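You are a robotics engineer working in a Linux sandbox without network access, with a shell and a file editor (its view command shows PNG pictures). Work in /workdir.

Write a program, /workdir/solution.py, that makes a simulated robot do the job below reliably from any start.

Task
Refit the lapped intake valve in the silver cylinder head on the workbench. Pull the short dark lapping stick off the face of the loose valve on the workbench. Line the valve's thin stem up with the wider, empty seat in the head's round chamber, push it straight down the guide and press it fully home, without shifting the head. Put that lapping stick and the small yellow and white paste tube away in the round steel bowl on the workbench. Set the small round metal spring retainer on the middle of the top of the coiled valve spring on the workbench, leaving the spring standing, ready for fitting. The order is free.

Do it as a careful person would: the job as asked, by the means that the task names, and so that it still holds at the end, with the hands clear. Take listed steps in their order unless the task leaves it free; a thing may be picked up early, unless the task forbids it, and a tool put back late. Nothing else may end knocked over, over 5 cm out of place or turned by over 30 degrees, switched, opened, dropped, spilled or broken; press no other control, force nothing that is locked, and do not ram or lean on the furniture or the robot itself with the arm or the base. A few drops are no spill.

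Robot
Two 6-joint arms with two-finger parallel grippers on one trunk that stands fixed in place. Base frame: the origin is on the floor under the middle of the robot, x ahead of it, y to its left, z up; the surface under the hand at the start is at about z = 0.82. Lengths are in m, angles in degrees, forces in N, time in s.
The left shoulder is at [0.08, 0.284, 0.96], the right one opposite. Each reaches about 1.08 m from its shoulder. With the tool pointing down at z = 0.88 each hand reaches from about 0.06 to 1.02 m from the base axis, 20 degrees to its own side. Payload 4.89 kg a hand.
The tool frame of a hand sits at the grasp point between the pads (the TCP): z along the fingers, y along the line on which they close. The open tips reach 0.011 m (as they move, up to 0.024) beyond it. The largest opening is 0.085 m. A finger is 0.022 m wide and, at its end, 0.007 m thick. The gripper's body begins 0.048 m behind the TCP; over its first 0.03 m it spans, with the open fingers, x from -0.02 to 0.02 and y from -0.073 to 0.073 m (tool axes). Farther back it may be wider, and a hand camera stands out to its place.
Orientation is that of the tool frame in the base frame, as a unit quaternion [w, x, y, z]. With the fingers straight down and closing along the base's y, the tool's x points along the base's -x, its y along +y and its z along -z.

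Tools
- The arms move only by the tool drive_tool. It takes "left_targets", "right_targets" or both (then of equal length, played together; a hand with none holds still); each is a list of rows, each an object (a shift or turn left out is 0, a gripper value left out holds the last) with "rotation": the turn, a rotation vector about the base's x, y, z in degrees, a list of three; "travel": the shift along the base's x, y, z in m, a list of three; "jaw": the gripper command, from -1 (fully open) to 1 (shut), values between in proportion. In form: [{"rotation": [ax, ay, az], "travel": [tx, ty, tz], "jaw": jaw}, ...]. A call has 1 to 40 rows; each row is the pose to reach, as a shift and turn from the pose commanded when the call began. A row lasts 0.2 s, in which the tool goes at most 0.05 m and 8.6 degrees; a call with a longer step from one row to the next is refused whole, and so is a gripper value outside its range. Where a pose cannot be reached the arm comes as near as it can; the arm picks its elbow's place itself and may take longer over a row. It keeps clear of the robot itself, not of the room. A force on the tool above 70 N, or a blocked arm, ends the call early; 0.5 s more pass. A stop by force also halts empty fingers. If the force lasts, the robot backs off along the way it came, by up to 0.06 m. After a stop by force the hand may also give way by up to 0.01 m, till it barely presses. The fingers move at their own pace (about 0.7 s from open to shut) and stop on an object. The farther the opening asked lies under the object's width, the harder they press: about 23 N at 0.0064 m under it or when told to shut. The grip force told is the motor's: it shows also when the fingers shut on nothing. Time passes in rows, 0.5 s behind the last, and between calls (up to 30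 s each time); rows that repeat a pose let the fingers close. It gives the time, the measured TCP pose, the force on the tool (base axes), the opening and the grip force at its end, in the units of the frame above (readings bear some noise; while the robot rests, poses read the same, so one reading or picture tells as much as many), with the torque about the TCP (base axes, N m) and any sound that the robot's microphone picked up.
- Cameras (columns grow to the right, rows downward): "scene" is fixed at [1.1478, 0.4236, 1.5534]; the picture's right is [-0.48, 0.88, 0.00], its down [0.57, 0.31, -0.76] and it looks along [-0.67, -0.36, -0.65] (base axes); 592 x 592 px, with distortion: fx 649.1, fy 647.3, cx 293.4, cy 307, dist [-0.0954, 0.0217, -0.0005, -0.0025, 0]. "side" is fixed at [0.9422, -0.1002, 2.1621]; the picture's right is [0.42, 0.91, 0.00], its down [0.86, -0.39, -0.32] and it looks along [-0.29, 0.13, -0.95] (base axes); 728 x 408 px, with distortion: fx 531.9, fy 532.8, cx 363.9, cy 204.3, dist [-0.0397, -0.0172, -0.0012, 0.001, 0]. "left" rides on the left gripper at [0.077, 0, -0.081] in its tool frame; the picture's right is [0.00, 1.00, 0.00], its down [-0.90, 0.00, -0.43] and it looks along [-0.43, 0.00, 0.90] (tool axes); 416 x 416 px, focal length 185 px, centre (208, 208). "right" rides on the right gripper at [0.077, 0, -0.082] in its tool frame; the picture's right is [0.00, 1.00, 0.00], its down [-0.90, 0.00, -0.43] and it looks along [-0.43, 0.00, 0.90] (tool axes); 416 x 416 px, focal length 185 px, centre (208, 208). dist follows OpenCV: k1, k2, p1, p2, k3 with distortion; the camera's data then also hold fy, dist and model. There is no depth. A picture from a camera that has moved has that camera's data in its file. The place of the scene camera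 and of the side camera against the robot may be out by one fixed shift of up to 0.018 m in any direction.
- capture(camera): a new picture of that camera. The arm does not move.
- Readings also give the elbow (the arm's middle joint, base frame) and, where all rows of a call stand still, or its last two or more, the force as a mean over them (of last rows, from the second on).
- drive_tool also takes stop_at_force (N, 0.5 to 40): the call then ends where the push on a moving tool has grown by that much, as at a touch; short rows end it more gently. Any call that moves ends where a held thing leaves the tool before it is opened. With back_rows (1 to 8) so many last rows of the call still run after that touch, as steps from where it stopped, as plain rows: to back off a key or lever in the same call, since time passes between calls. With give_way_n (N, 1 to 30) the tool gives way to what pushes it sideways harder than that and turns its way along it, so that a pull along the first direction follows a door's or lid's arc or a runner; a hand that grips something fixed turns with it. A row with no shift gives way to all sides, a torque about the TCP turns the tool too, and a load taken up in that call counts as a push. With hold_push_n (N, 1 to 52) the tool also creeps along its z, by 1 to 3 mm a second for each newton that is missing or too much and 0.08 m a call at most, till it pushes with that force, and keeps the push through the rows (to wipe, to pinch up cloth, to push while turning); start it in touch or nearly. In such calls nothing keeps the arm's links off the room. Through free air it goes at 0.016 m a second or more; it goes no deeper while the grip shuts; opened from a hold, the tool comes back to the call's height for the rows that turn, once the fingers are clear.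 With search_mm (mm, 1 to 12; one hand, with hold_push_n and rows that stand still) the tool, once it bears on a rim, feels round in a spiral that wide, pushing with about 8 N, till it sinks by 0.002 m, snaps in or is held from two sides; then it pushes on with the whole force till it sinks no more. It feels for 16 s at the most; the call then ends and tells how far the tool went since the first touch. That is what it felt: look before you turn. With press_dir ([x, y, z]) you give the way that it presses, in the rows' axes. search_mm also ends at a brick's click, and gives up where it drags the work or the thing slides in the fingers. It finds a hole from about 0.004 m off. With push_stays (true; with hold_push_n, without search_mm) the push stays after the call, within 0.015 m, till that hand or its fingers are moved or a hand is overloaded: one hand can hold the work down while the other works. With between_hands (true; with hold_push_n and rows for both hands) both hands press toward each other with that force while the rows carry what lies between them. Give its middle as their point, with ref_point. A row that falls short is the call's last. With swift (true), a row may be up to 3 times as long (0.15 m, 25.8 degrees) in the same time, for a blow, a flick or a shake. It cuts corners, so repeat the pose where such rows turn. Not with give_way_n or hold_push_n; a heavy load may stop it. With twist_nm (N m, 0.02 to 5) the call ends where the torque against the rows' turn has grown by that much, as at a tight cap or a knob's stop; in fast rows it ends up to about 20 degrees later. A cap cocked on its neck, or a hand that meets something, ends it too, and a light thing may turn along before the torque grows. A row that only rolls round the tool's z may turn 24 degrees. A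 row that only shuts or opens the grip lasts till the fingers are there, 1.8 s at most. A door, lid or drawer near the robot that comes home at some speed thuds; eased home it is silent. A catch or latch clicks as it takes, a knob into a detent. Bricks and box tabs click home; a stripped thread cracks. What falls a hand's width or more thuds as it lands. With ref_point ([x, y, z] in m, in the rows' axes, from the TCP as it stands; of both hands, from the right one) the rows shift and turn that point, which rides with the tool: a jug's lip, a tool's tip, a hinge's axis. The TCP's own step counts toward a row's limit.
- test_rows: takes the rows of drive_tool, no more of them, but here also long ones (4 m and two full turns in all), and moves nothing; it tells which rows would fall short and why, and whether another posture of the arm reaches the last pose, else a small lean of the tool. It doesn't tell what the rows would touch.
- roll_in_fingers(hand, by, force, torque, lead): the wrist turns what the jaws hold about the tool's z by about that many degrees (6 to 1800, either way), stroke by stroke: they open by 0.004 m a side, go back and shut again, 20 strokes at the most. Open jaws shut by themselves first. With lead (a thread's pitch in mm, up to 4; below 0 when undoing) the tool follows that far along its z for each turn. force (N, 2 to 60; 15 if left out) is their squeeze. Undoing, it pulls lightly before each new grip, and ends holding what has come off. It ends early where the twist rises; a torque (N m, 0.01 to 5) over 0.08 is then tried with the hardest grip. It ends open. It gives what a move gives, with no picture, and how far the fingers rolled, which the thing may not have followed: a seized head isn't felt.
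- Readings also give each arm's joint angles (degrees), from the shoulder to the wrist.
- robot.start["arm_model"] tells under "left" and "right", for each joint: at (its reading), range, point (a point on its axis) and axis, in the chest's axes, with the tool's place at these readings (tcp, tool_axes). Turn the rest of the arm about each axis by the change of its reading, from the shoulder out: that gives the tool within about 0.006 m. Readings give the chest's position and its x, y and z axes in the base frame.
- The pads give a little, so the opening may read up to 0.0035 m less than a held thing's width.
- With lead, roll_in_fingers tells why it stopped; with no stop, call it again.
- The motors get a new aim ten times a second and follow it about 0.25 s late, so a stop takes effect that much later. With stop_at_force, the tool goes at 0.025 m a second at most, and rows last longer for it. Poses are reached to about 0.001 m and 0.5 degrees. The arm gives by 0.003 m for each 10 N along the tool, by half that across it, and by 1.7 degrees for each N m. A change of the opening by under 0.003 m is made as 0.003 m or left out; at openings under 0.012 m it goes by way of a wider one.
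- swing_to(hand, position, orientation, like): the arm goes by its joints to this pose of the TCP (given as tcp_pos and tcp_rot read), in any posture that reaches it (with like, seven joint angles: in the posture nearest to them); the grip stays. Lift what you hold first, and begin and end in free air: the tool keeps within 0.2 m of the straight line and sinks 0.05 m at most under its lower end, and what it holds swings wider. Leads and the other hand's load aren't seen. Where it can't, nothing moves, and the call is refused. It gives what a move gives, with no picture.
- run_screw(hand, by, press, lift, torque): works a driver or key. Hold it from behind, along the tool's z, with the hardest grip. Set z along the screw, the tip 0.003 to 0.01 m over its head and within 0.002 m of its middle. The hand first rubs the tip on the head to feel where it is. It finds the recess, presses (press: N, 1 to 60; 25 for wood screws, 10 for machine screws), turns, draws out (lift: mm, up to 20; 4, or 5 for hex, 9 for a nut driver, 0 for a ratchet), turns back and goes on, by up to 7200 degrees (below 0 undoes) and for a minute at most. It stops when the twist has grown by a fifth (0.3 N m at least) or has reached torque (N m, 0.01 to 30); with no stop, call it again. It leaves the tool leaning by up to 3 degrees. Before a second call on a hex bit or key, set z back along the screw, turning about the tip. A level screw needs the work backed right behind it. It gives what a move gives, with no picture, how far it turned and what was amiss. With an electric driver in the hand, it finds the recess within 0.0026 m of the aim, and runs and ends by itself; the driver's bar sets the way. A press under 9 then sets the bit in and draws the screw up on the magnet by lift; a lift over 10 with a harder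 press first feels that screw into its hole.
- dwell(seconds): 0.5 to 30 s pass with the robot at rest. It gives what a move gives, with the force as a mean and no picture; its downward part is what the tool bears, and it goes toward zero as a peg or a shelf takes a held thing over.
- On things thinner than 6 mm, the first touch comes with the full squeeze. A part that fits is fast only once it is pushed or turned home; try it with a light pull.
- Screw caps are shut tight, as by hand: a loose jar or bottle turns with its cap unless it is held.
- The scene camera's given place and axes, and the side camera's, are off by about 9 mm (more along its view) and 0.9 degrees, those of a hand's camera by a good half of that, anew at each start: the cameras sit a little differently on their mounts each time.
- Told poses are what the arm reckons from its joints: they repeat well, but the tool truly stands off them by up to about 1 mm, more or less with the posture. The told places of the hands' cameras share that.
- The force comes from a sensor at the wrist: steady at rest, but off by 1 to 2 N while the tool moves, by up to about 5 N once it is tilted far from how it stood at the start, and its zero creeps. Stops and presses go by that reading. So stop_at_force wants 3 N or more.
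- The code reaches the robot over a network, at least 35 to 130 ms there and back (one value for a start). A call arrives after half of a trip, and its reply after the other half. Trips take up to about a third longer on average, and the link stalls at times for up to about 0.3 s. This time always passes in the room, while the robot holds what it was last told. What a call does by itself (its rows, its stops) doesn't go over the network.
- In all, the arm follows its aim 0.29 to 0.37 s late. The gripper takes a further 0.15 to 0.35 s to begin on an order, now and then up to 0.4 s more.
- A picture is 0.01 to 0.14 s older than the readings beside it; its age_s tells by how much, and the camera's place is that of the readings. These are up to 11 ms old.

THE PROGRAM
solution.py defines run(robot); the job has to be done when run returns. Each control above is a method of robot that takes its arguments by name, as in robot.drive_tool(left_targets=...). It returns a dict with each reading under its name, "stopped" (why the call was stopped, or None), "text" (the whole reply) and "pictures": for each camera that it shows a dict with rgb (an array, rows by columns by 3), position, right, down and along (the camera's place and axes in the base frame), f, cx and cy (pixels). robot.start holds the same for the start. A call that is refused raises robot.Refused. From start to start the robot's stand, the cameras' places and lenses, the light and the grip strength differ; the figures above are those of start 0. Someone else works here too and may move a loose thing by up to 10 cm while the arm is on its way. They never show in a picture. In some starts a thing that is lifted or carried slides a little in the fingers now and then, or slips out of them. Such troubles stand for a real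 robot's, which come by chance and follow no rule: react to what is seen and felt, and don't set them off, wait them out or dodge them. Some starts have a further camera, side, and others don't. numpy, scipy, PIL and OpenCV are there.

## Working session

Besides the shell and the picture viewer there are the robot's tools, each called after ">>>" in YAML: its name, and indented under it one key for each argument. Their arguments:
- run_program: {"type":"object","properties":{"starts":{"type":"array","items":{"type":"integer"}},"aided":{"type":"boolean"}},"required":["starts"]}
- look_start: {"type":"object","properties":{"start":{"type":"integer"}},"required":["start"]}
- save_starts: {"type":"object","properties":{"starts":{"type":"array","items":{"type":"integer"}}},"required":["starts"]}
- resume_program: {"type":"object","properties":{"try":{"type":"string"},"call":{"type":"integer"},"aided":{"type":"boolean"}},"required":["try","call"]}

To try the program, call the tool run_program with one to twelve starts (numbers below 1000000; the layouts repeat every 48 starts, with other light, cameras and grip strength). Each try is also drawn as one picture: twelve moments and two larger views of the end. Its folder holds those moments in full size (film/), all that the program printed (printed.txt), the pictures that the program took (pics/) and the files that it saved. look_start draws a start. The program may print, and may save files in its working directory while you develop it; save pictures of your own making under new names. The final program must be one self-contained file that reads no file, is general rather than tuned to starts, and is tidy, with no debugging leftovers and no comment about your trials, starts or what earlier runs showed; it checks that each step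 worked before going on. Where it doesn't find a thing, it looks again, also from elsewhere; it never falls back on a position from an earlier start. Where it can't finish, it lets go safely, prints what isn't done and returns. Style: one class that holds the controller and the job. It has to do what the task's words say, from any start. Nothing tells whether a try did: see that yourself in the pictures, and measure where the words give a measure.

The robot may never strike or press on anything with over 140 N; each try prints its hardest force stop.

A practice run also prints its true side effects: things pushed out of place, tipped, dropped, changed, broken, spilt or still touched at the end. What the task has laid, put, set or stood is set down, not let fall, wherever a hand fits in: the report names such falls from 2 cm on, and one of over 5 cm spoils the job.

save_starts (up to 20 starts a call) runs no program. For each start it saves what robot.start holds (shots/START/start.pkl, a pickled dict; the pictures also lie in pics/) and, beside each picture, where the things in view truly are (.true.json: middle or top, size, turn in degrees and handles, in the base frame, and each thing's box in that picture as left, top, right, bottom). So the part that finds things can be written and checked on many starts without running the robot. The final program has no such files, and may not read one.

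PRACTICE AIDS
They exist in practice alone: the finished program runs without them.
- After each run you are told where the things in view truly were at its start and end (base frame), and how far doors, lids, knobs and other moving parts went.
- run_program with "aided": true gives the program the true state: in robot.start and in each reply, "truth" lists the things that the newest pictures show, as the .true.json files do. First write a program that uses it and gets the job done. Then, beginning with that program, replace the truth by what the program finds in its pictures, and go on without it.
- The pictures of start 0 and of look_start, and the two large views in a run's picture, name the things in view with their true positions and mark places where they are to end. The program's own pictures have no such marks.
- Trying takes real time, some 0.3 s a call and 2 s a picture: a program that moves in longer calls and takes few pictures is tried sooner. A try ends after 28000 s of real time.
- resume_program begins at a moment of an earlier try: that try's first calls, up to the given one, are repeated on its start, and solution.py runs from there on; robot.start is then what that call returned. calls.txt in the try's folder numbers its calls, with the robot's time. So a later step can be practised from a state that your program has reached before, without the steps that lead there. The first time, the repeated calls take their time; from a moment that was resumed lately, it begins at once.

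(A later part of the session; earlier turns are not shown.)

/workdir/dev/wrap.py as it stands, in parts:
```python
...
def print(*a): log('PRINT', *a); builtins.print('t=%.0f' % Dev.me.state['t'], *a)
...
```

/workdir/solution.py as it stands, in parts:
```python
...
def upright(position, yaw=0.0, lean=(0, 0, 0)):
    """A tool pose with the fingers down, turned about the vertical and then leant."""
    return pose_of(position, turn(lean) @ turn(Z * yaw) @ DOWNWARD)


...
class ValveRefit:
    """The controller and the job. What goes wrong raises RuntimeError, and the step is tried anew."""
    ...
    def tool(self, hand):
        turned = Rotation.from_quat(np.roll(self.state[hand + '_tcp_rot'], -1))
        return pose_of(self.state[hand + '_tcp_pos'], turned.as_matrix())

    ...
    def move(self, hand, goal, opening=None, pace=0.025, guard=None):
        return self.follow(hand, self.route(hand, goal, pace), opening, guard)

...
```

>>> run_program:
  starts: [201612,206413,211214,216015,220816,225617,230418,235219,240020,244821,249622,254447]

```text
start 201612: the program ran to its end; ended at 671 s after 317 calls; force stops 0; side effects: none; picture: runs/033_start201612/film.png
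truly, at the start (base frame, m): intake valve middle [0.585, 0.1, 0.835], turned -136.0 degrees; intake valve guide top [0.624, -0.058, 0.834], turned 15.0 degrees; lapping stick middle [0.648, 0.076, 0.829], turned -136.0 degrees; steel wash bowl middle [0.83, 0.06, 0.85], turned -90.0 degrees; valve paste tube middle [0.529, -0.22, 0.829], turned 10.0 degrees; spring retainer middle [0.43, 0.24, 0.823], turned -90.0 degrees; valve spring middle [0.55, 0.28, 0.838], turned -90.0 degrees; exhaust valve middle [0.63, -0.083, 0.867], turned 15.0 degrees; cylinder head middle [0.615, -0.069, 0.865], turned 15.0 degrees; tube cap middle [0.499, -0.22, 0.83], turned 10.0 degrees; cotton rag middle [0.578, 0.476, 0.821], its own corners [[0.47, 0.582, 0.822], [0.471, 0.367, 0.822], [0.689, 0.368, 0.821], [0.685, 0.588, 0.822]], 98% lying open; steel valve tray middle [0.75, 0.26, 0.842], turned -84.0 degrees; wire brush middle [0.658, -0.309, 0.828], turned -110.0 degrees; torch middle [0.88, 0.47, 0.842], turned -75.0 degrees
truly, at the end (base frame, m): intake valve middle [0.624, -0.058, 0.867], turned -11.0 degrees; intake valve guide top [0.624, -0.058, 0.834], turned 15.0 degrees; lapping stick middle [0.843, 0.04, 0.831], turned 124.0 degrees; steel wash bowl middle [0.831, 0.057, 0.85], turned -89.0 degrees; valve paste tube middle [0.826, 0.07, 0.833], turned 67.0 degrees; spring retainer middle [0.549, 0.28, 0.859], turned 105.0 degrees; valve spring middle [0.55, 0.28, 0.838], turned -90.0 degrees; bottle cap middle [0.35, -0.7, 1.019], turned -90.0 degrees; labelled petrol bottle middle [0.35, -0.7, 0.921], turned -90.0 degrees; paint brush middle [0.55, -0.58, 0.827], turned -70.0 degrees; cotton rag middle [0.578, 0.476, 0.821], its own corners [[0.47,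 0.582, 0.822], [0.471, 0.367, 0.822], [0.689, 0.368, 0.821], [0.685, 0.588, 0.822]], 98% lying open; wire brush middle [0.658, -0.309, 0.828], turned -110.0 degrees
truly, parts that move: right workbench drawer slides from 0 (shut) to 320 (open) mm: 0 at the start, 0 to 0 on the way, 0 at the end; left workbench drawer slides from 0 (shut) to 320 (open) mm: 0 at the start, 0 to 0 on the way, 0 at the end
Trouble: the retainer slipped out of the left hand.
All is done.

start 206413: the program ran to its end; ended at 524 s after 238 calls; force stops 0; side effects: none; picture: runs/033_start206413/film.png
truly, at the start (base frame, m): intake valve middle [0.585, 0.0, 0.835], turned -136.0 degrees; intake valve guide top [0.624, -0.158, 0.834], turned 15.0 degrees; lapping stick middle [0.648, -0.024, 0.829], turned -136.0 degrees; steel wash bowl middle [0.83, -0.04, 0.85], turned -90.0 degrees; valve paste tube middle [0.529, -0.32, 0.829], turned 10.0 degrees; spring retainer middle [0.43, 0.14, 0.823], turned -90.0 degrees; valve spring middle [0.55, 0.18, 0.838], turned -90.0 degrees; exhaust valve middle [0.63, -0.183, 0.867], turned 15.0 degrees; cylinder head middle [0.615, -0.169, 0.865], turned 15.0 degrees; cotton rag middle [0.578, 0.376, 0.821], its own corners [[0.47, 0.482, 0.822], [0.471, 0.267, 0.822], [0.689, 0.268, 0.821], [0.685, 0.488, 0.822]], 98% lying open; steel valve tray middle [0.75, 0.16, 0.842], turned -84.0 degrees; tube cap middle [0.499, -0.32, 0.83], turned 10.0 degrees; wire brush middle [0.658, -0.409, 0.828], turned -110.0 degrees
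truly, at the end (base frame, m): intake valve middle [0.623, -0.158, 0.867], turned -12.0 degrees; lapping stick middle [0.838, -0.061, 0.832], turned -66.0 degrees; steel wash bowl middle [0.831, -0.041, 0.85], turned -91.0 degrees; valve paste tube middle [0.828, -0.03, 0.833], turned 38.0 degrees; spring retainer middle [0.55, 0.18, 0.859], turned -90.0 degrees; valve spring middle [0.55, 0.18, 0.838], turned -90.0 degrees; labelled petrol bottle middle [0.35, -0.8, 0.921], turned -90.0 degrees; cotton rag middle [0.578, 0.376, 0.821], its own corners [[0.47, 0.482, 0.822], [0.471, 0.267, 0.822], [0.689, 0.268, 0.821], [0.685, 0.488, 0.822]], 98% lying open; paint brush middle [0.55, -0.68, 0.827], turned -70.0 degrees; wire brush middle [0.658, -0.409, 0.828], turned -110.0 degrees
truly, parts that move: right workbench drawer slides from 0 (shut) to 320 (open) mm: 0 at the start, 0 to 0 on the way, 0 at the end; left workbench drawer slides from 0 (shut) to 320 (open) mm: 0 at the start, 0 to 0 on the way, 0 at the end
All is done.

start 211214: the program ran to its end; ended at 733 s after 353 calls; force stops 0; side effects: none; picture: runs/033_start211214/film.png
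truly, at the start (base frame, m): intake valve middle [0.585, 0.05, 0.835], turned -136.0 degrees; intake valve guide top [0.624, -0.108, 0.834], turned 15.0 degrees; lapping stick middle [0.648, 0.026, 0.829], turned -136.0 degrees; steel wash bowl middle [0.83, 0.01, 0.85], turned -90.0 degrees; valve paste tube middle [0.529, -0.27, 0.829], turned 10.0 degrees; spring retainer middle [0.43, 0.19, 0.823], turned -90.0 degrees; valve spring middle [0.55, 0.23, 0.838], turned -90.0 degrees; wire brush middle [0.658, -0.359, 0.828], turned -110.0 degrees; exhaust valve middle [0.63, -0.133, 0.867], turned 15.0 degrees; cylinder head middle [0.615, -0.119, 0.865], turned 15.0 degrees; oil can middle [0.87, -0.4, 0.913], turned 70.0 degrees; tube cap middle [0.499, -0.27, 0.83], turned 10.0 degrees; funnel middle [0.85, -0.61, 0.882], turned -90.0 degrees; steel valve tray middle [0.75, 0.21, 0.842], turned -84.0 degrees; paint brush middle [0.55, -0.63, 0.827], turned -70.0 degrees; cotton rag middle [0.578, 0.426, 0.821], its own corners [[0.47, 0.532, 0.822], [0.471, 0.317, 0.822], [0.689, 0.318, 0.821], [0.685, 0.538, 0.822]], 98% lying open
truly, at the end (base frame, m): intake valve middle [0.624, -0.108, 0.867], turned 99.0 degrees; intake valve guide top [0.624, -0.108, 0.834], turned 15.0 degrees; lapping stick middle [0.84, -0.01, 0.832], turned -60.0 degrees; steel wash bowl middle [0.831, 0.008, 0.85], turned -90.0 degrees; valve paste tube middle [0.826, 0.02, 0.833], turned 42.0 degrees; spring retainer middle [0.55, 0.23, 0.859], turned -91.0 degrees; valve spring middle [0.55, 0.23, 0.838], turned -90.0 degrees; bottle cap middle [0.35, -0.75, 1.019], turned -90.0 degrees; labelled petrol bottle middle [0.35, -0.75, 0.921], turned -90.0 degrees; cotton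 rag middle [0.578, 0.426, 0.821], its own corners [[0.47, 0.532, 0.822], [0.471, 0.317, 0.822], [0.689, 0.318, 0.821], [0.685, 0.538, 0.822]], 98% lying open; paint brush middle [0.55, -0.63, 0.827], turned -70.0 degrees; wire brush middle [0.658, -0.359, 0.828], turned -110.0 degrees
truly, parts that move: left workbench drawer slides from 0 (shut) to 320 (open) mm: 0 at the start, 0 to 0 on the way, 0 at the end
Trouble: the valve and stick slipped out of the left hand.
Trouble: the left hand cannot get at the valve and stick.
Trouble: the valve and stick slipped out of the left hand.
Trouble: the valve and stick slipped out of the left hand.
Trouble: the valve slipped out of the left hand.
Trouble: the valve slipped out of the left hand.
All is done.

start 216015: the program ran to its end; ended at 491 s after 235 calls; force stops 0; side effects: none; picture: runs/033_start216015/film.png
truly, at the start (base frame, m): intake valve middle [0.585, 0.1, 0.835], turned -136.0 degrees; intake valve guide top [0.624, -0.058, 0.834], turned 15.0 degrees; lapping stick middle [0.648, 0.076, 0.829], turned -136.0 degrees; steel wash bowl middle [0.83, 0.06, 0.85], turned -90.0 degrees; valve paste tube middle [0.529, -0.22, 0.829], turned 10.0 degrees; spring retainer middle [0.43, 0.24, 0.823], turned -90.0 degrees; valve spring middle [0.55, 0.28, 0.838], turned -90.0 degrees; cotton rag middle [0.578, 0.476, 0.821], its own corners [[0.47, 0.582, 0.822], [0.471, 0.367, 0.822], [0.689, 0.368, 0.821], [0.685, 0.588, 0.822]], 98% lying open; exhaust valve middle [0.63, -0.083, 0.867], turned 15.0 degrees; cylinder head middle [0.615, -0.069, 0.865], turned 15.0 degrees; steel valve tray middle [0.75, 0.26, 0.842], turned -84.0 degrees; tube cap middle [0.499,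 -0.22, 0.83], turned 10.0 degrees; wire brush middle [0.658, -0.309, 0.828], turned -110.0 degrees
truly, at the end (base frame, m): intake valve middle [0.624, -0.058, 0.867], turned -13.0 degrees; intake valve guide top [0.624, -0.058, 0.834], turned 15.0 degrees; lapping stick middle [0.842, 0.041, 0.831], turned 123.0 degrees; steel wash bowl middle [0.83, 0.058, 0.85], turned -90.0 degrees; valve paste tube middle [0.827, 0.07, 0.833], turned 43.0 degrees; spring retainer middle [0.55, 0.281, 0.859], turned -90.0 degrees; valve spring middle [0.55, 0.28, 0.838], turned -90.0 degrees; bottle cap middle [0.35, -0.7, 1.019], turned -90.0 degrees; labelled petrol bottle middle [0.35, -0.7, 0.921], turned -90.0 degrees; paint brush middle [0.55, -0.58, 0.827], turned -70.0 degrees; cotton rag middle [0.578, 0.476, 0.821], its own corners [[0.47, 0.582, 0.822], [0.471, 0.367, 0.822], [0.689, 0.368, 0.821], [0.685, 0.588, 0.822]], 98% lying open; wire brush middle [0.658, -0.309, 0.828], turned -110.0 degrees
truly, parts that move: left workbench drawer slides from 0 (shut) to 320 (open) mm: 0 at the start, 0 to 0 on the way, 0 at the end
All is done.

start 220816: the program ran to its end; ended at 592 s after 272 calls; force stops 0; side effects: none; picture: runs/033_start220816/film.png
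truly, at the start (base frame, m): intake valve middle [0.585, 0.0, 0.835], turned -136.0 degrees; intake valve guide top [0.624, -0.158, 0.834], turned 15.0 degrees; lapping stick middle [0.648, -0.024, 0.829], turned -136.0 degrees; steel wash bowl middle [0.83, -0.04, 0.85], turned -90.0 degrees; valve paste tube middle [0.529, -0.32, 0.829], turned 10.0 degrees; spring retainer middle [0.43, 0.14, 0.823], turned -90.0 degrees; valve spring middle [0.55, 0.18, 0.838], turned -90.0 degrees; tube cap middle [0.499, -0.32, 0.83], turned 10.0 degrees; exhaust valve middle [0.63, -0.183, 0.867], turned 15.0 degrees; cylinder head middle [0.615, -0.169, 0.865], turned 15.0 degrees; steel valve tray middle [0.75, 0.16, 0.842], turned -84.0 degrees; wire brush middle [0.658, -0.409, 0.828], turned -110.0 degrees; cotton rag middle [0.578, 0.376, 0.821], its own corners [[0.47, 0.483, 0.822], [0.471, 0.267, 0.822], [0.689, 0.268, 0.821], [0.685, 0.488, 0.822]], 98% lying open; oil can middle [0.87, -0.45, 0.913], turned 70.0 degrees; torch middle [0.88, 0.37, 0.842], turned -75.0 degrees
truly, at the end (base frame, m): intake valve middle [0.624, -0.158, 0.867], turned 101.0 degrees; lapping stick middle [0.839, -0.061, 0.831], turned -64.0 degrees; steel wash bowl middle [0.831, -0.042, 0.85], turned -91.0 degrees; valve paste tube middle [0.827, -0.029, 0.833], turned 39.0 degrees; spring retainer middle [0.55, 0.18, 0.859], turned -90.0 degrees; valve spring middle [0.55, 0.18, 0.838], turned -90.0 degrees; bottle cap middle [0.35, -0.8, 1.019], turned -90.0 degrees; labelled petrol bottle middle [0.35, -0.8, 0.921], turned -90.0 degrees; cotton rag middle [0.578, 0.376, 0.821], its own corners [[0.47, 0.483, 0.822], [0.471, 0.267, 0.822], [0.689, 0.268, 0.821], [0.685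, 0.488, 0.822]], 98% lying open; paint brush middle [0.55, -0.68, 0.827], turned -70.0 degrees; wire brush middle [0.658, -0.409, 0.828], turned -110.0 degrees
truly, parts that move: right workbench drawer slides from 0 (shut) to 320 (open) mm: 0 at the start, 0 to 0 on the way, 0 at the end; left workbench drawer slides from 0 (shut) to 320 (open) mm: 0 at the start, 0 to 0 on the way, 0 at the end
Trouble: the valve slipped out of the left hand.
All is done.

start 225617: the program ran to its end; ended at 522 s after 236 calls; force stops 0; side effects: none; picture: runs/033_start225617/film.png
truly, at the start (base frame, m): intake valve middle [0.585, 0.05, 0.835], turned -136.0 degrees; intake valve guide top [0.624, -0.108, 0.834], turned 15.0 degrees; lapping stick middle [0.648, 0.026, 0.829], turned -136.0 degrees; steel wash bowl middle [0.83, 0.01, 0.85], turned -90.0 degrees; valve paste tube middle [0.529, -0.27, 0.829], turned 10.0 degrees; spring retainer middle [0.43, 0.19, 0.823], turned -90.0 degrees; valve spring middle [0.55, 0.23, 0.838], turned -90.0 degrees; exhaust valve middle [0.63, -0.133, 0.867], turned 15.0 degrees; cylinder head middle [0.615, -0.119, 0.865], turned 15.0 degrees; wire brush middle [0.658, -0.359, 0.828], turned -110.0 degrees; tube cap middle [0.499, -0.27, 0.83], turned 10.0 degrees; cotton rag middle [0.578, 0.426, 0.821], its own corners [[0.47, 0.532, 0.822], [0.471, 0.317, 0.822], [0.689, 0.318, 0.821], [0.685, 0.538, 0.822]], 98% lying open; oil can middle [0.87, -0.4, 0.913], turned 70.0 degrees; steel valve tray middle [0.75, 0.21, 0.842], turned -84.0 degrees; paint brush middle [0.55, -0.63, 0.827], turned -70.0 degrees
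truly, at the end (base frame, m): intake valve middle [0.624, -0.108, 0.867], turned -12.0 degrees; intake valve guide top [0.624, -0.108, 0.834], turned 15.0 degrees; lapping stick middle [0.841, -0.007, 0.831], turned 120.0 degrees; steel wash bowl middle [0.831, 0.008, 0.85], turned -90.0 degrees; valve paste tube middle [0.826, 0.021, 0.833], turned 42.0 degrees; spring retainer middle [0.55, 0.23, 0.859], turned -90.0 degrees; valve spring middle [0.55, 0.23, 0.838], turned -90.0 degrees; bottle cap middle [0.35, -0.75, 1.019], turned -90.0 degrees; labelled petrol bottle middle [0.35, -0.75, 0.921], turned -90.0 degrees; cotton rag middle [0.578, 0.426, 0.821], its own corners [[0.47, 0.532, 0.822], [0.471, 0.317, 0.822], [0.689, 0.318, 0.821], [0.685, 0.538, 0.822]], 98% lying open; paint brush middle [0.55, -0.63, 0.827], turned -70.0 degrees; wire brush middle [0.658, -0.359, 0.828], turned -110.0 degrees
truly, parts that move: left workbench drawer slides from 0 (shut) to 320 (open) mm: 0 at the start, 0 to 0 on the way, 0 at the end
All is done.

start 230418: the program ran to its end; ended at 900 s after 452 calls; force stops 0; side effects: none; picture: runs/033_start230418/film.png
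truly, at the start (base frame, m): intake valve middle [0.585, 0.1, 0.835], turned -136.0 degrees; intake valve guide top [0.624, -0.058, 0.834], turned 15.0 degrees; lapping stick middle [0.648, 0.076, 0.829], turned -136.0 degrees; steel wash bowl middle [0.83, 0.06, 0.85], turned -90.0 degrees; valve paste tube middle [0.529, -0.22, 0.829], turned 10.0 degrees; spring retainer middle [0.43, 0.24, 0.823], turned -90.0 degrees; valve spring middle [0.55, 0.28, 0.838], turned -90.0 degrees; exhaust valve middle [0.63, -0.083, 0.867], turned 15.0 degrees; cylinder head middle [0.615, -0.069, 0.865], turned 15.0 degrees; cotton rag middle [0.578, 0.476, 0.821], its own corners [[0.47, 0.583, 0.822], [0.471, 0.367, 0.822], [0.689, 0.368, 0.821], [0.685, 0.588, 0.822]], 98% lying open; tube cap middle [0.499, -0.22, 0.83], turned 10.0 degrees; steel valve tray middle [0.75, 0.26, 0.842], turned -84.0 degrees; wire brush middle [0.658, -0.309, 0.828], turned -110.0 degrees; torch middle [0.88, 0.47, 0.842], turned -75.0 degrees
truly, at the end (base frame, m): intake valve middle [0.624, -0.058, 0.867], turned -35.0 degrees; intake valve guide top [0.624, -0.058, 0.834], turned 15.0 degrees; lapping stick middle [0.843, 0.039, 0.831], turned 124.0 degrees; steel wash bowl middle [0.831, 0.058, 0.85], turned -90.0 degrees; valve paste tube middle [0.825, 0.07, 0.833], turned 44.0 degrees; spring retainer middle [0.492, 0.31, 0.859], turned 11.0 degrees; valve spring middle [0.492, 0.309, 0.838], turned -106.0 degrees; bottle cap middle [0.35, -0.7, 1.019], turned -90.0 degrees; labelled petrol bottle middle [0.35, -0.7, 0.921], turned -90.0 degrees; paint brush middle [0.55, -0.58, 0.827], turned -70.0 degrees; cotton rag middle [0.578, 0.476, 0.821], its own corners [[0.47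, 0.583, 0.822], [0.471, 0.367, 0.822], [0.689, 0.368, 0.821], [0.685, 0.588, 0.822]], 98% lying open; wire brush middle [0.658, -0.309, 0.828], turned -110.0 degrees
truly, parts that move: right workbench drawer slides from 0 (shut) to 320 (open) mm: 0 at the start, 0 to 0 on the way, 0 at the end; left workbench drawer slides from 0 (shut) to 320 (open) mm: 0 at the start, 0 to 0 on the way, 0 at the end
Trouble: the valve and stick slipped out of the left hand.
Trouble: the valve and stick slipped out of the left hand.
Trouble: the retainer slipped out of the left hand.
All is done.

start 235219: the program ran to its end; ended at 521 s after 239 calls; force stops 0; side effects: none; picture: runs/033_start235219/film.png
truly, at the start (base frame, m): intake valve middle [0.585, 0.0, 0.835], turned -136.0 degrees; intake valve guide top [0.624, -0.158, 0.834], turned 15.0 degrees; lapping stick middle [0.648, -0.024, 0.829], turned -136.0 degrees; steel wash bowl middle [0.83, -0.04, 0.85], turned -90.0 degrees; valve paste tube middle [0.529, -0.32, 0.829], turned 10.0 degrees; spring retainer middle [0.43, 0.14, 0.823], turned -90.0 degrees; valve spring middle [0.55, 0.18, 0.838], turned -90.0 degrees; steel valve tray middle [0.75, 0.16, 0.842], turned -84.0 degrees; cotton rag middle [0.578, 0.376, 0.821], its own corners [[0.47, 0.482, 0.822], [0.471, 0.267, 0.822], [0.689, 0.268, 0.821], [0.685, 0.488, 0.822]], 98% lying open; exhaust valve middle [0.63, -0.183, 0.867], turned 15.0 degrees; cylinder head middle [0.615, -0.169, 0.865], turned 15.0 degrees; tube cap middle [0.499, -0.32, 0.83], turned 10.0 degrees; wire brush middle [0.658, -0.409, 0.828], turned -110.0 degrees; torch middle [0.88, 0.37, 0.842], turned -75.0 degrees
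truly, at the end (base frame, m): intake valve middle [0.624, -0.158, 0.867], turned -11.0 degrees; intake valve guide top [0.624, -0.158, 0.834], turned 15.0 degrees; lapping stick middle [0.84, -0.062, 0.832], turned -64.0 degrees; steel wash bowl middle [0.831, -0.041, 0.85], turned -91.0 degrees; valve paste tube middle [0.826, -0.028, 0.833], turned 42.0 degrees; spring retainer middle [0.549, 0.18, 0.859], turned -90.0 degrees; valve spring middle [0.55, 0.18, 0.838], turned -90.0 degrees; labelled petrol bottle middle [0.35, -0.8, 0.921], turned -90.0 degrees; cotton rag middle [0.578, 0.376, 0.821], its own corners [[0.47, 0.482, 0.822], [0.471, 0.267, 0.822], [0.689, 0.268, 0.821], [0.685, 0.488, 0.822]], 98% lying open; paint brush middle [0.55, -0.68, 0.827], turned -70.0 degrees; wire brush middle [0.658, -0.409, 0.828], turned -110.0 degrees
truly, parts that move: left workbench drawer slides from 0 (shut) to 320 (open) mm: 0 at the start, 0 to 0 on the way, 0 at the end
All is done.

start 240020: the program ran to its end; ended at 551 s after 276 calls; force stops 0; side effects: none; picture: runs/033_start240020/film.png
truly, at the start (base frame, m): intake valve middle [0.585, 0.05, 0.835], turned -136.0 degrees; intake valve guide top [0.624, -0.108, 0.834], turned 15.0 degrees; lapping stick middle [0.648, 0.026, 0.829], turned -136.0 degrees; steel wash bowl middle [0.83, 0.01, 0.85], turned -90.0 degrees; valve paste tube middle [0.529, -0.27, 0.829], turned 10.0 degrees; spring retainer middle [0.43, 0.19, 0.823], turned -90.0 degrees; valve spring middle [0.55, 0.23, 0.838], turned -90.0 degrees; exhaust valve middle [0.63, -0.133, 0.867], turned 15.0 degrees; cylinder head middle [0.615, -0.119, 0.865], turned 15.0 degrees; tube cap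 middle [0.499, -0.27, 0.83], turned 10.0 degrees; wire brush middle [0.658, -0.359, 0.828], turned -110.0 degrees; steel valve tray middle [0.75, 0.21, 0.842], turned -84.0 degrees; cotton rag middle [0.578, 0.426, 0.821], its own corners [[0.47, 0.532, 0.822], [0.471, 0.317, 0.822], [0.689, 0.318, 0.821], [0.685, 0.538, 0.822]], 98% lying open; oil can middle [0.87, -0.4, 0.913], turned 70.0 degrees
truly, at the end (base frame, m): intake valve middle [0.624, -0.108, 0.867], turned 62.0 degrees; intake valve guide top [0.624, -0.108, 0.834], turned 15.0 degrees; lapping stick middle [0.841, -0.006, 0.832], turned 115.0 degrees; steel wash bowl middle [0.83, 0.009, 0.85], turned -90.0 degrees; valve paste tube middle [0.829, 0.022, 0.833], turned 37.0 degrees; spring retainer middle [0.55, 0.23, 0.859], turned -90.0 degrees; valve spring middle [0.55, 0.23, 0.838], turned -90.0 degrees; bottle cap middle [0.35, -0.75, 1.019], turned -90.0 degrees; labelled petrol bottle middle [0.35, -0.75, 0.921], turned -90.0 degrees; cotton rag middle [0.578, 0.426, 0.821], its own corners [[0.47, 0.532, 0.822], [0.471, 0.317, 0.822], [0.689, 0.318, 0.821], [0.685, 0.538, 0.822]], 98% lying open; paint brush middle [0.55, -0.63, 0.827], turned -70.0 degrees; wire brush middle [0.658, -0.359, 0.828], turned -110.0 degrees
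truly, parts that move: right workbench drawer slides from 0 (shut) to 320 (open) mm: 0 at the start, 0 to 0 on the way, 0 at the end; left workbench drawer slides from 0 (shut) to 320 (open) mm: 0 at the start, 0 to 0 on the way, 0 at the end
Trouble: the tube slipped out of the right hand.
Trouble: the valve and stick slipped out of the left hand.
All is done.

start 244821: the program ran to its end; ended at 509 s after 236 calls; force stops 0; side effects: none; picture: runs/033_start244821/film.png
truly, at the start (base frame, m): intake valve middle [0.585, 0.1, 0.835], turned -136.0 degrees; intake valve guide top [0.624, -0.058, 0.834], turned 15.0 degrees; lapping stick middle [0.648, 0.076, 0.829], turned -136.0 degrees; steel wash bowl middle [0.83, 0.06, 0.85], turned -90.0 degrees; valve paste tube middle [0.529, -0.22, 0.829], turned 10.0 degrees; spring retainer middle [0.43, 0.24, 0.823], turned -90.0 degrees; valve spring middle [0.55, 0.28, 0.838], turned -90.0 degrees; exhaust valve middle [0.63, -0.083, 0.867], turned 15.0 degrees; cylinder head middle [0.615, -0.069, 0.865], turned 15.0 degrees; tube cap middle [0.499, -0.22, 0.83], turned 10.0 degrees; steel valve tray middle [0.75, 0.26, 0.842], turned -84.0 degrees; wire brush middle [0.658, -0.309, 0.828], turned -110.0 degrees; cotton rag middle [0.578, 0.476, 0.821], its own corners [[0.47, 0.582, 0.822], [0.471, 0.367, 0.822], [0.689, 0.368, 0.821], [0.685, 0.588, 0.822]], 98% lying open
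truly, at the end (base frame, m): intake valve middle [0.624, -0.058, 0.867], turned -9.0 degrees; intake valve guide top [0.624, -0.058, 0.834], turned 15.0 degrees; lapping stick middle [0.843, 0.04, 0.831], turned 123.0 degrees; steel wash bowl middle [0.83, 0.058, 0.85], turned -89.0 degrees; valve paste tube middle [0.827, 0.07, 0.833], turned 44.0 degrees; spring retainer middle [0.55, 0.28, 0.859], turned -90.0 degrees; valve spring middle [0.55, 0.28, 0.838], turned -90.0 degrees; bottle cap middle [0.35, -0.7, 1.019], turned -90.0 degrees; labelled petrol bottle middle [0.35, -0.7, 0.921], turned -90.0 degrees; paint brush middle [0.55, -0.58, 0.827], turned -70.0 degrees; cotton rag middle [0.578, 0.476, 0.821], its own corners [[0.47, 0.582, 0.822], [0.471, 0.367, 0.822], [0.689, 0.368, 0.821], [0.685, 0.588, 0.822]], 98% lying open; wire brush middle [0.658, -0.309, 0.828], turned -110.0 degrees
truly, parts that move: right workbench drawer slides from 0 (shut) to 320 (open) mm: 0 at the start, 0 to 0 on the way, 0 at the end; left workbench drawer slides from 0 (shut) to 320 (open) mm: 0 at the start, 0 to 0 on the way, 0 at the end
All is done.

start 249622: the program ran to its end; ended at 762 s after 367 calls; force stops 0; side effects: none; picture: runs/033_start249622/film.png
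truly, at the start (base frame, m): intake valve middle [0.585, 0.0, 0.835], turned -136.0 degrees; intake valve guide top [0.624, -0.158, 0.834], turned 15.0 degrees; lapping stick middle [0.648, -0.024, 0.829], turned -136.0 degrees; steel wash bowl middle [0.83, -0.04, 0.85], turned -90.0 degrees; valve paste tube middle [0.529, -0.32, 0.829], turned 10.0 degrees; spring retainer middle [0.43, 0.14, 0.823], turned -90.0 degrees; valve spring middle [0.55, 0.18, 0.838], turned -90.0 degrees; exhaust valve middle [0.63, -0.183, 0.867], turned 15.0 degrees; cylinder head middle [0.615, -0.169, 0.865], turned 15.0 degrees; tube cap middle [0.499, -0.32, 0.83], turned 10.0 degrees; wire brush middle [0.658, -0.409, 0.828], turned -110.0 degrees; steel valve tray middle [0.75, 0.16, 0.842], turned -84.0 degrees; cotton rag middle [0.578, 0.376, 0.821], its own corners [[0.47, 0.482, 0.822], [0.471, 0.267, 0.822], [0.689, 0.268, 0.821], [0.685, 0.488, 0.822]], 98% lying open; oil can middle [0.87, -0.45, 0.913], turned 70.0 degrees
truly, at the end (base frame, m): intake valve middle [0.624, -0.158, 0.868], turned -9.0 degrees; intake valve guide top [0.624, -0.158, 0.834], turned 15.0 degrees; lapping stick middle [0.838, -0.06, 0.832], turned -63.0 degrees; steel wash bowl middle [0.83, -0.04, 0.85], turned -90.0 degrees; valve paste tube middle [0.828, -0.028, 0.833], turned 39.0 degrees; spring retainer middle [0.5, 0.217, 0.859], turned -90.0 degrees; valve spring middle [0.5, 0.218, 0.838], turned -77.0 degrees; bottle cap middle [0.35, -0.8, 1.019], turned -90.0 degrees; labelled petrol bottle middle [0.35, -0.8, 0.921], turned -90.0 degrees; cotton rag middle [0.578, 0.376, 0.821], its own corners [[0.47, 0.482, 0.822], [0.471, 0.267, 0.822], [0.689, 0.268, 0.821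], [0.685, 0.488, 0.822]], 98% lying open; paint brush middle [0.55, -0.68, 0.827], turned -70.0 degrees; wire brush middle [0.658, -0.409, 0.828], turned -110.0 degrees
truly, parts that move: left workbench drawer slides from 0 (shut) to 320 (open) mm: 0 at the start, 0 to 0 on the way, 0 at the end; right workbench drawer slides from 0 (shut) to 320 (open) mm: 0 at the start, 0 to 0 on the way, 0 at the end
Trouble: the tube slipped out of the right hand.
Trouble: the tube slipped out of the right hand.
Trouble: the tube slipped out of the right hand.
Trouble: the tube slipped out of the right hand.
Trouble: the tube slipped out of the right hand.
All is done.

start 254447: the program ran to its end; ended at 961 s after 505 calls; force stops 0; side effects: none; picture: runs/033_start254447/film.png
truly, at the start (base frame, m): intake valve middle [0.585, 0.05, 0.835], turned -136.0 degrees; intake valve guide top [0.624, -0.108, 0.834], turned 15.0 degrees; lapping stick middle [0.648, 0.026, 0.829], turned -136.0 degrees; steel wash bowl middle [0.83, 0.01, 0.85], turned -90.0 degrees; valve paste tube middle [0.529, -0.27, 0.829], turned 10.0 degrees; spring retainer middle [0.43, 0.19, 0.823], turned -90.0 degrees; valve spring middle [0.55, 0.23, 0.838], turned -90.0 degrees; steel valve tray middle [0.75, 0.21, 0.842], turned -84.0 degrees; exhaust valve middle [0.63, -0.133, 0.867], turned 15.0 degrees; cotton rag middle [0.578, 0.426, 0.821], its own corners [[0.47, 0.532, 0.822], [0.471, 0.317, 0.822], [0.689, 0.318, 0.821], [0.685, 0.538, 0.822]], 98% lying open; cylinder head middle [0.615, -0.119, 0.865], turned 15.0 degrees; tube cap middle [0.499, -0.27, 0.83], turned 10.0 degrees; torch middle [0.88, 0.42, 0.842], turned -75.0 degrees; wire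 brush middle [0.658, -0.359, 0.828], turned -110.0 degrees
truly, at the end (base frame, m): intake valve middle [0.624, -0.108, 0.867], turned -168.0 degrees; intake valve guide top [0.624, -0.108, 0.834], turned 15.0 degrees; lapping stick middle [0.841, -0.009, 0.832], turned -51.0 degrees; steel wash bowl middle [0.83, 0.009, 0.85], turned -90.0 degrees; valve paste tube middle [0.827, 0.02, 0.833], turned 40.0 degrees; spring retainer middle [0.55, 0.23, 0.859], turned -90.0 degrees; valve spring middle [0.55, 0.23, 0.838], turned -90.0 degrees; labelled petrol bottle middle [0.35, -0.75, 0.921], turned -90.0 degrees; cotton rag middle [0.578, 0.426, 0.821], its own corners [[0.47, 0.532, 0.822], [0.471, 0.317, 0.822], [0.689, 0.318, 0.821], [0.685, 0.538, 0.822]], 98% lying open; paint brush middle [0.55, -0.63, 0.827], turned -70.0 degrees; wire brush middle [0.658, -0.359, 0.828], turned -110.0 degrees
truly, parts that move: left workbench drawer slides from 0 (shut) to 320 (open) mm: 0 at the start, 0 to 0 on the way, 0 at the end
Trouble: the valve and stick slipped out of the left hand.
Trouble: the valve slipped out of the right hand.
Trouble: the valve slipped out of the left hand.
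Trouble: the valve slipped out of the right hand.
Trouble: the stem does not go down the guide.
All is done.
```

```bash
cd /workdir; for d in runs/031*; do grep -A9 "^press_home" $d/log.txt | grep -E "TOUCH|heard" | tail -2 | cut -c1-110 | sed 's/yaw.*e \[/e [/' | tr '\n' ' ' | awk '{$1=$1};1'; done; grep -h "MOVED intake valve" runs/0[23]*/log.txt | grep -oE "> \[0.62[0-9], -0.[0-9]+, 0.8[67][0-9]\]" | sed 's/.*, //' | sort | uniq -c; ls runs/033_start249622/film runs/033_start249622/pics | tail -22 | tr '\n' ' '
```

```text
#258 t=554 R [622.7 -57. 924.9] e [ 0.1 0.5 12.1] F [0.2, 0.8, 1.9] w 0.0 TOUCH press_home<
#213 t=458 R [ 623.3 -158.1 925.1] e [ 0.4 -0.1 12.3] F [0.2, 0.8, 0.9] w 0.0 TOUCH press_ho
#262 t=570 R [ 623. -107.8 925.2] e [ 0. -0. 12.4] F [-0.1, -0.1, 1.6] w 0.0 TOUCH press_
#198 t=448 R [623.9 -58. 925.8] e [ 0.3 -0.4 13. ] F [0.5, 0.5, 1.0] w 0.0 TOUCH press_home<
#204 t=458 R [ 624.6 -157.4 925.6] e [ 0. -0.1 12.8] F [-0.3, 0.6, 1.0] w 0.0 TOUCH press_h
#201 t=443 R [ 623.6 -107.6 925.4] e [ 0.4 0.1 12.6] F [0.0, -0.1, 1.9] w 0.0 TOUCH press_h
#402 t=813 R [623.3 -58.3 925.3] e [ 0.2 -0.3 12.5] F [0.9, -0.5, 1.7] w 0.0 TOUCH press_home
#200 t=445 R [ 623.3 -157.6 925.5] e [ 0. -0.3 12.7] F [-2.0, -0.2, 2.3] w 0.0 TOUCH press_
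#221 t=489 R [ 623.1 -107.1 925.4] e [-0.5 0.7 12.6] F [-0.2, -0.5, 1.6] w 0.0 TOUCH press_
#333 t=682 R [623.8 -58.6 926. ] e [ 0.3 -0.3 13.2] F [0.6, 0.0, 1.8] w 0.0 TOUCH press_home<
#198 t=438 R [ 623.7 -157.1 925.4] e [-0.1 0.4 12.6] F [-0.3, 0.7, 1.9] w 0.0 TOUCH press_h
#193 t=446 R [ 623.6 -107.6 925.2] e [ 0.2 -0.2 12.4] F [-1.7, 0.6, 3.1] w 0.0 TOUCH press_h
      6 0.867]
358_left.json 358_left.png 363_left.json 363_left.png 367_left.json 367_left.png 372_left.json 372_left.png 376_left.json 376_left.png 383_left.json 383_left.png 387_left.json 387_left.png 390_left.json 390_left.png 393_left.json 393_left.png 399_left.json 399_left.png 410_left.json 410_left.png 
```

View /workdir/runs/033_start249622/film.png

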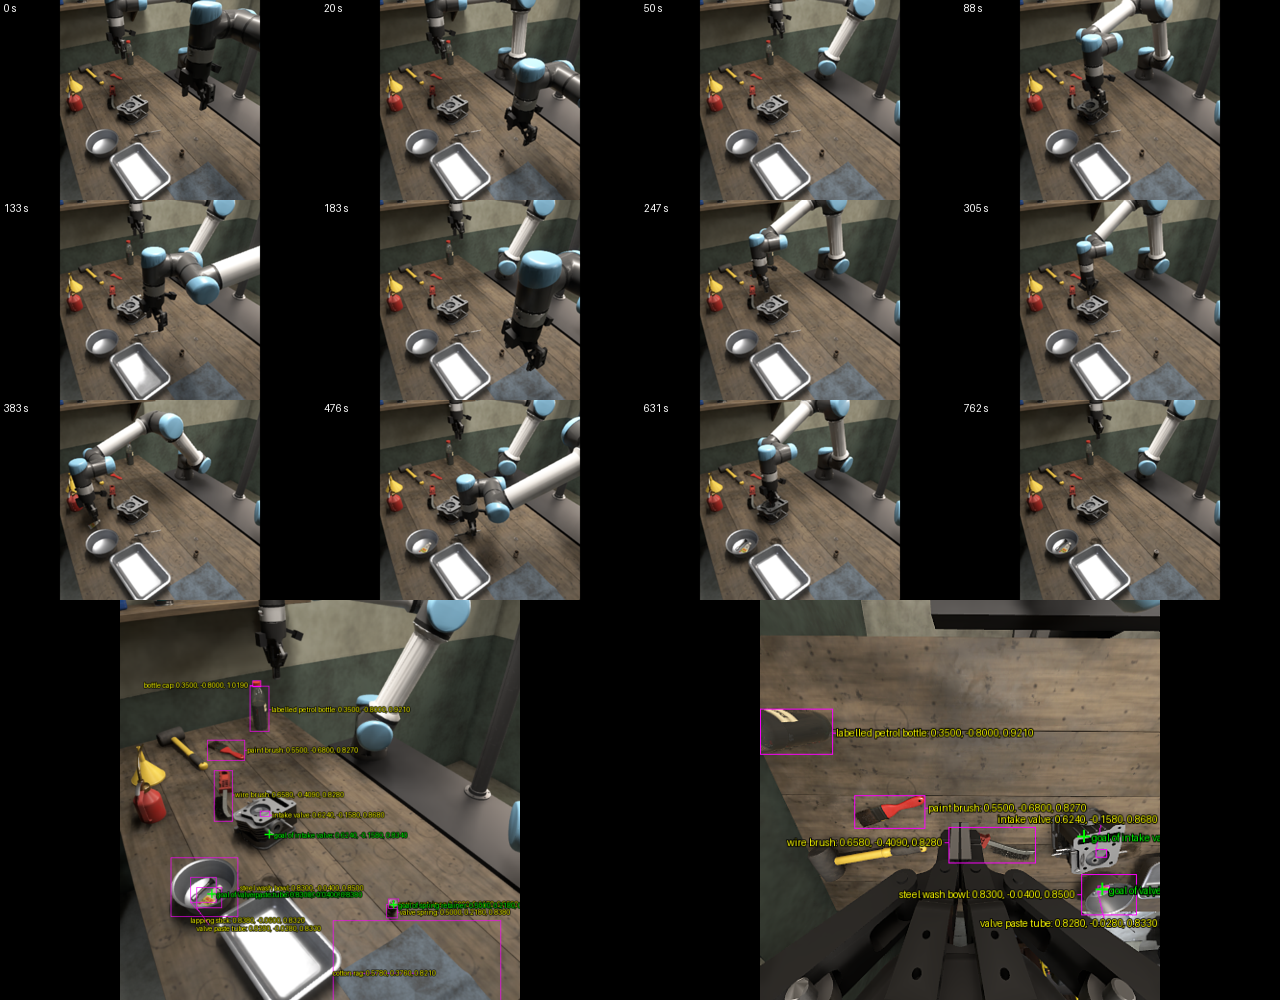

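```bash
cd /workdir; cp dev/final_v4.py solution.py; cat >> solution.py <<'E'


def run(robot):
    s = ValveRefit(robot)
    def valve():
        r = robot.capture(camera='right')
        return [(t['centre'], t['foot_top_z']) for t in r.get('truth', []) if t['name'] in ('intake valve', 'exhaust valve')]
    p = np.array([0.6238, -0.158, 0.925])
    s.move('right', upright(p + 0.15 * Z), 0, pace=0.04)
    s.move('right', upright(p + 0.03 * Z), 0)
    print(valve())
    for force in (4, 4, 18, 4, 4, 38, 4, 4):
        s.move('right', upright(p + 0.005 * Z), 0, pace=0.01)
        hit = s.move('right', upright(p - 0.016 * Z), pace=0.001 if force < 10 else 0.002, guard=force)
        print(force, hit, round(s.tool('right')[2, 3] * 1e3, 1), s.state['right_wrist_force'], [l for l in s.state['text'].split('\n') if 'heard' in l])
        if force > 10:
            s.move('right', upright(p + 0.03 * Z), 0); print(valve())
    s.move('right', upright(p + 0.1 * Z), 0)
E
tail -n 2 runs/033_start249622/calls.txt
```

```text
366 759.6 s drive_tool
367 762.4 s drive_tool
```

>>> resume_program:
  try: "033_start249622"
  call: 367
  aided: true

```text
start 249622: the program crashed; ended at 791 s after 17 calls; force stops 0; side effects: bench intake valve is still touched; picture: runs/034_start249622/film.png
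truly, at the start (base frame, m): intake valve middle [0.585, 0.0, 0.835], turned -136.0 degrees; intake valve guide top [0.624, -0.158, 0.834], turned 15.0 degrees; lapping stick middle [0.648, -0.024, 0.829], turned -136.0 degrees; steel wash bowl middle [0.83, -0.04, 0.85], turned -90.0 degrees; valve paste tube middle [0.529, -0.32, 0.829], turned 10.0 degrees; spring retainer middle [0.43, 0.14, 0.823], turned -90.0 degrees; valve spring middle [0.55, 0.18, 0.838], turned -90.0 degrees; exhaust valve middle [0.63, -0.183, 0.867], turned 15.0 degrees; cylinder head middle [0.615, -0.169, 0.865], turned 15.0 degrees; tube cap middle [0.499, -0.32, 0.83], turned 10.0 degrees; wire brush middle [0.658, -0.409, 0.828], turned -110.0 degrees; steel valve tray middle [0.75, 0.16, 0.842], turned -84.0 degrees; cotton rag middle [0.578, 0.376, 0.821], its own corners [[0.47, 0.482, 0.822], [0.471, 0.267, 0.822], [0.689, 0.268, 0.821], [0.685, 0.488, 0.822]], 98% lying open; oil can middle [0.87, -0.45, 0.913], turned 70.0 degrees
truly, at the end (base frame, m): intake valve middle [0.624, -0.158, 0.867], turned -9.0 degrees; intake valve guide top [0.624, -0.158, 0.834], turned 15.0 degrees; lapping stick middle [0.838, -0.06, 0.832], turned -63.0 degrees; steel wash bowl middle [0.83, -0.04, 0.85], turned -90.0 degrees; valve paste tube middle [0.828, -0.028, 0.833], turned 39.0 degrees; spring retainer middle [0.5, 0.217, 0.859], turned -90.0 degrees; valve spring middle [0.5, 0.218, 0.838], turned -77.0 degrees; exhaust valve middle [0.63, -0.183, 0.867], turned 15.0 degrees; cylinder head middle [0.615, -0.169, 0.865], turned 15.0 degrees; tube cap middle [0.802, -0.042, 0.834], turned 39.0 degrees; wire brush middle [0.658, -0.409, 0.828], turned -110.0 degrees; steel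 valve tray middle [0.756, 0.166, 0.842], turned -84.0 degrees; oil can middle [0.87, -0.45, 0.913], turned 70.0 degrees; cotton rag middle [0.578, 0.376, 0.821], its own corners [[0.47, 0.482, 0.822], [0.471, 0.267, 0.822], [0.689, 0.268, 0.821], [0.685, 0.488, 0.822]], 98% lying open
truly, parts that move: left workbench drawer slides from 0 (shut) to 320 (open) mm: 0 at the start, 0 to 0 on the way, 0 at the end; right workbench drawer slides from 0 (shut) to 320 (open) mm: 0 at the start, 0 to 0 on the way, 0 at the end
[([0.624, -0.158, 0.868], [0.833, 0.902]), ([0.63, -0.183, 0.867], [0.833, 0.901])]
4 True 924.4 [-0.1, 0.5, 1.0] []
4 True 924.5 [0.1, 0.0, 0.2] []
18 True 924.6 [-0.5, 0.8, 2.0] []
[([0.624, -0.158, 0.867], [0.833, 0.901]), ([0.63, -0.183, 0.867], [0.833, 0.901])]
4 True 924.4 [-0.3, -0.5, 0.6] []
4 True 924.4 [0.0, -0.2, 0.1] []
Traceback (most recent call last):
  File "solution.py", line 1394, in run
    hit = s.move('right', upright(p - 0.016 * Z), pace=0.001 if force < 10 else 0.002, guard=force)
  File "solution.py", line 600, in move
    return self.follow(hand, self.route(hand, goal, pace), opening, guard)
           ~~~~~~~~~~~^^^^^^^^^^^^^^^^^^^^^^^^^^^^^^^^^^^^^^^^^^^^^^^^^^^^
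  File "solution.py", line 596, in follow
    raise RuntimeError(f'the {hand} hand fell short of its goal')
RuntimeError: the right hand fell short of its goal
```

```bash
cd /workdir; cp dev/final_v4.py solution.py; cmp dev/final_v4.py solution.py && echo same; python3 -m py_compile solution.py && echo compiles; wc -l solution.py; tail -30 solution.py; grep -n "^def \|^class \|^import\|^from" solution.py; grep -n "open(\|imwrite\|truth\|pickle" solution.py
```

```text
same
compiles
1380 solution.py
        try:
            action(*arguments)
        except (RuntimeError, ValueError, LookupError) as trouble:
            print(f'Trouble: {trouble}.')
            return False
        return True

    def run(self):
        """Work through the steps, that of a thing in hand first. After one that stalls, the hands start empty."""
        steps = {'tube': (self.put_away, 'the paste tube is not in the bowl'),
                 'valve and stick': (self.pull_stick_off, 'the stick is not off the valve'),
                 'stick': (self.put_away, 'the stick is not in the bowl'),
                 'valve': (self.fit_valve, 'the valve is not home in the head'),
                 'retainer': (self.set_retainer, 'the retainer is not on the spring')}
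        left = dict.fromkeys(steps, PATIENCE if any(self.attempt(self.get_ready) for _ in range(2)) else 0)
        while due := [name for name in steps if left[name] > 0 and not (self.stuck_together and name in PARTED)]:
            name = min(due, key=lambda name: self.holder(name) is None)
            began = self.state['t']
            if self.attempt(steps[name][0], name):
                del steps[name]
            else:
                spent = self.state['t'] - began
                left[name] -= max(spent, SHORTEST_TRY)
                self.attempt(self.clear_hands, [name for name in due if left[name] > 0 and spent > 0])
        any(self.attempt(self.clear_hands) for _ in range(3))
        print('Not done: ' + '; '.join(text for _, text in steps.values()) + '.' if steps else 'All is done.')


def run(robot):
    ValveRefit(robot).run()
8:import itertools
10:import cv2
11:import numpy as np
12:from scipy.optimize import least_squares
13:from scipy.spatial.transform import Rotation
33:def unit(v):
37:def dot(a, b):
41:def turn(vector):
45:def turn_between(start, end):
49:def pose_of(position, rotation=np.eye(3)):
53:def pose_along(position, x, z):
60:def upright(position, yaw=0.0, lean=(0, 0, 0)):
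65:def yaw_and_lean(pose):
72:def shift(x=0.0, y=0.0, z=0.0):
76:def spin(axis, degrees):
80:def inverse(pose):
84:def at(pose):
88:def moved(pose, points):
92:def apart(a, b):
97:def alike(a, b):
101:def finger_reach(opening):
106:def hand_points(opening):
124:def arc(middle, axis, radius, tone, angles):
129:def ring(middle, radius, tone, count, axis=Z):
133:def rod(start, end, radius, tone, count):
140:def border(corners, tone, step):
209:def trace(outline, positions, rotations, eye):
219:def skin_of(name):
226:def middle_of(name, pose):
231:def stands(name, pose):
240:def blur(image, sigma):
244:def sample(image, pixels, mode=cv2.INTER_LINEAR):
248:def project(view, points):
253:def on_level(view, pixels, z=TABLE):
259:def level_grid(middle, half, step, z):
265:def tones(image):
272:def bench_in(view, points):
280:def slopes_of(plane):
284:def edge_maps(image, sigma):
294:def doubled(image):
298:def make_view(picture, opening, wood):
309:def changes(view, earlier, z):
320:def remounted(view, mount):
324:def between_fingers(view):
328:def match(view, outline, positions, rotations):
339:def fit(sights, pose, spread):
360:def refit(view, name, pose, spread):
366:def scan(view, outline, z, middle, half, turns):
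391:def spot(view, name, middle, half, surface=TABLE):
406:def spot_all(view, name):
410:def likely(name, sightings):
416:def spot_on_head(view, name, head):
436:def grain_matches(first, second, middle, search):
462:def find_mount(views, middle):
483:class ValveRefit:
1379:def run(robot):
```

```bash
cd /workdir; ls; ls -d */ ; ls runs 2>/dev/null | tail -8
```

```text
__pycache__
dev
pics
runs
shots
solution.py
start0
summ.py
__pycache__/
dev/
pics/
runs/
shots/
start0/
033_start225617
033_start230418
033_start235219
033_start240020
033_start244821
033_start249622
033_start254447
034_start249622
```

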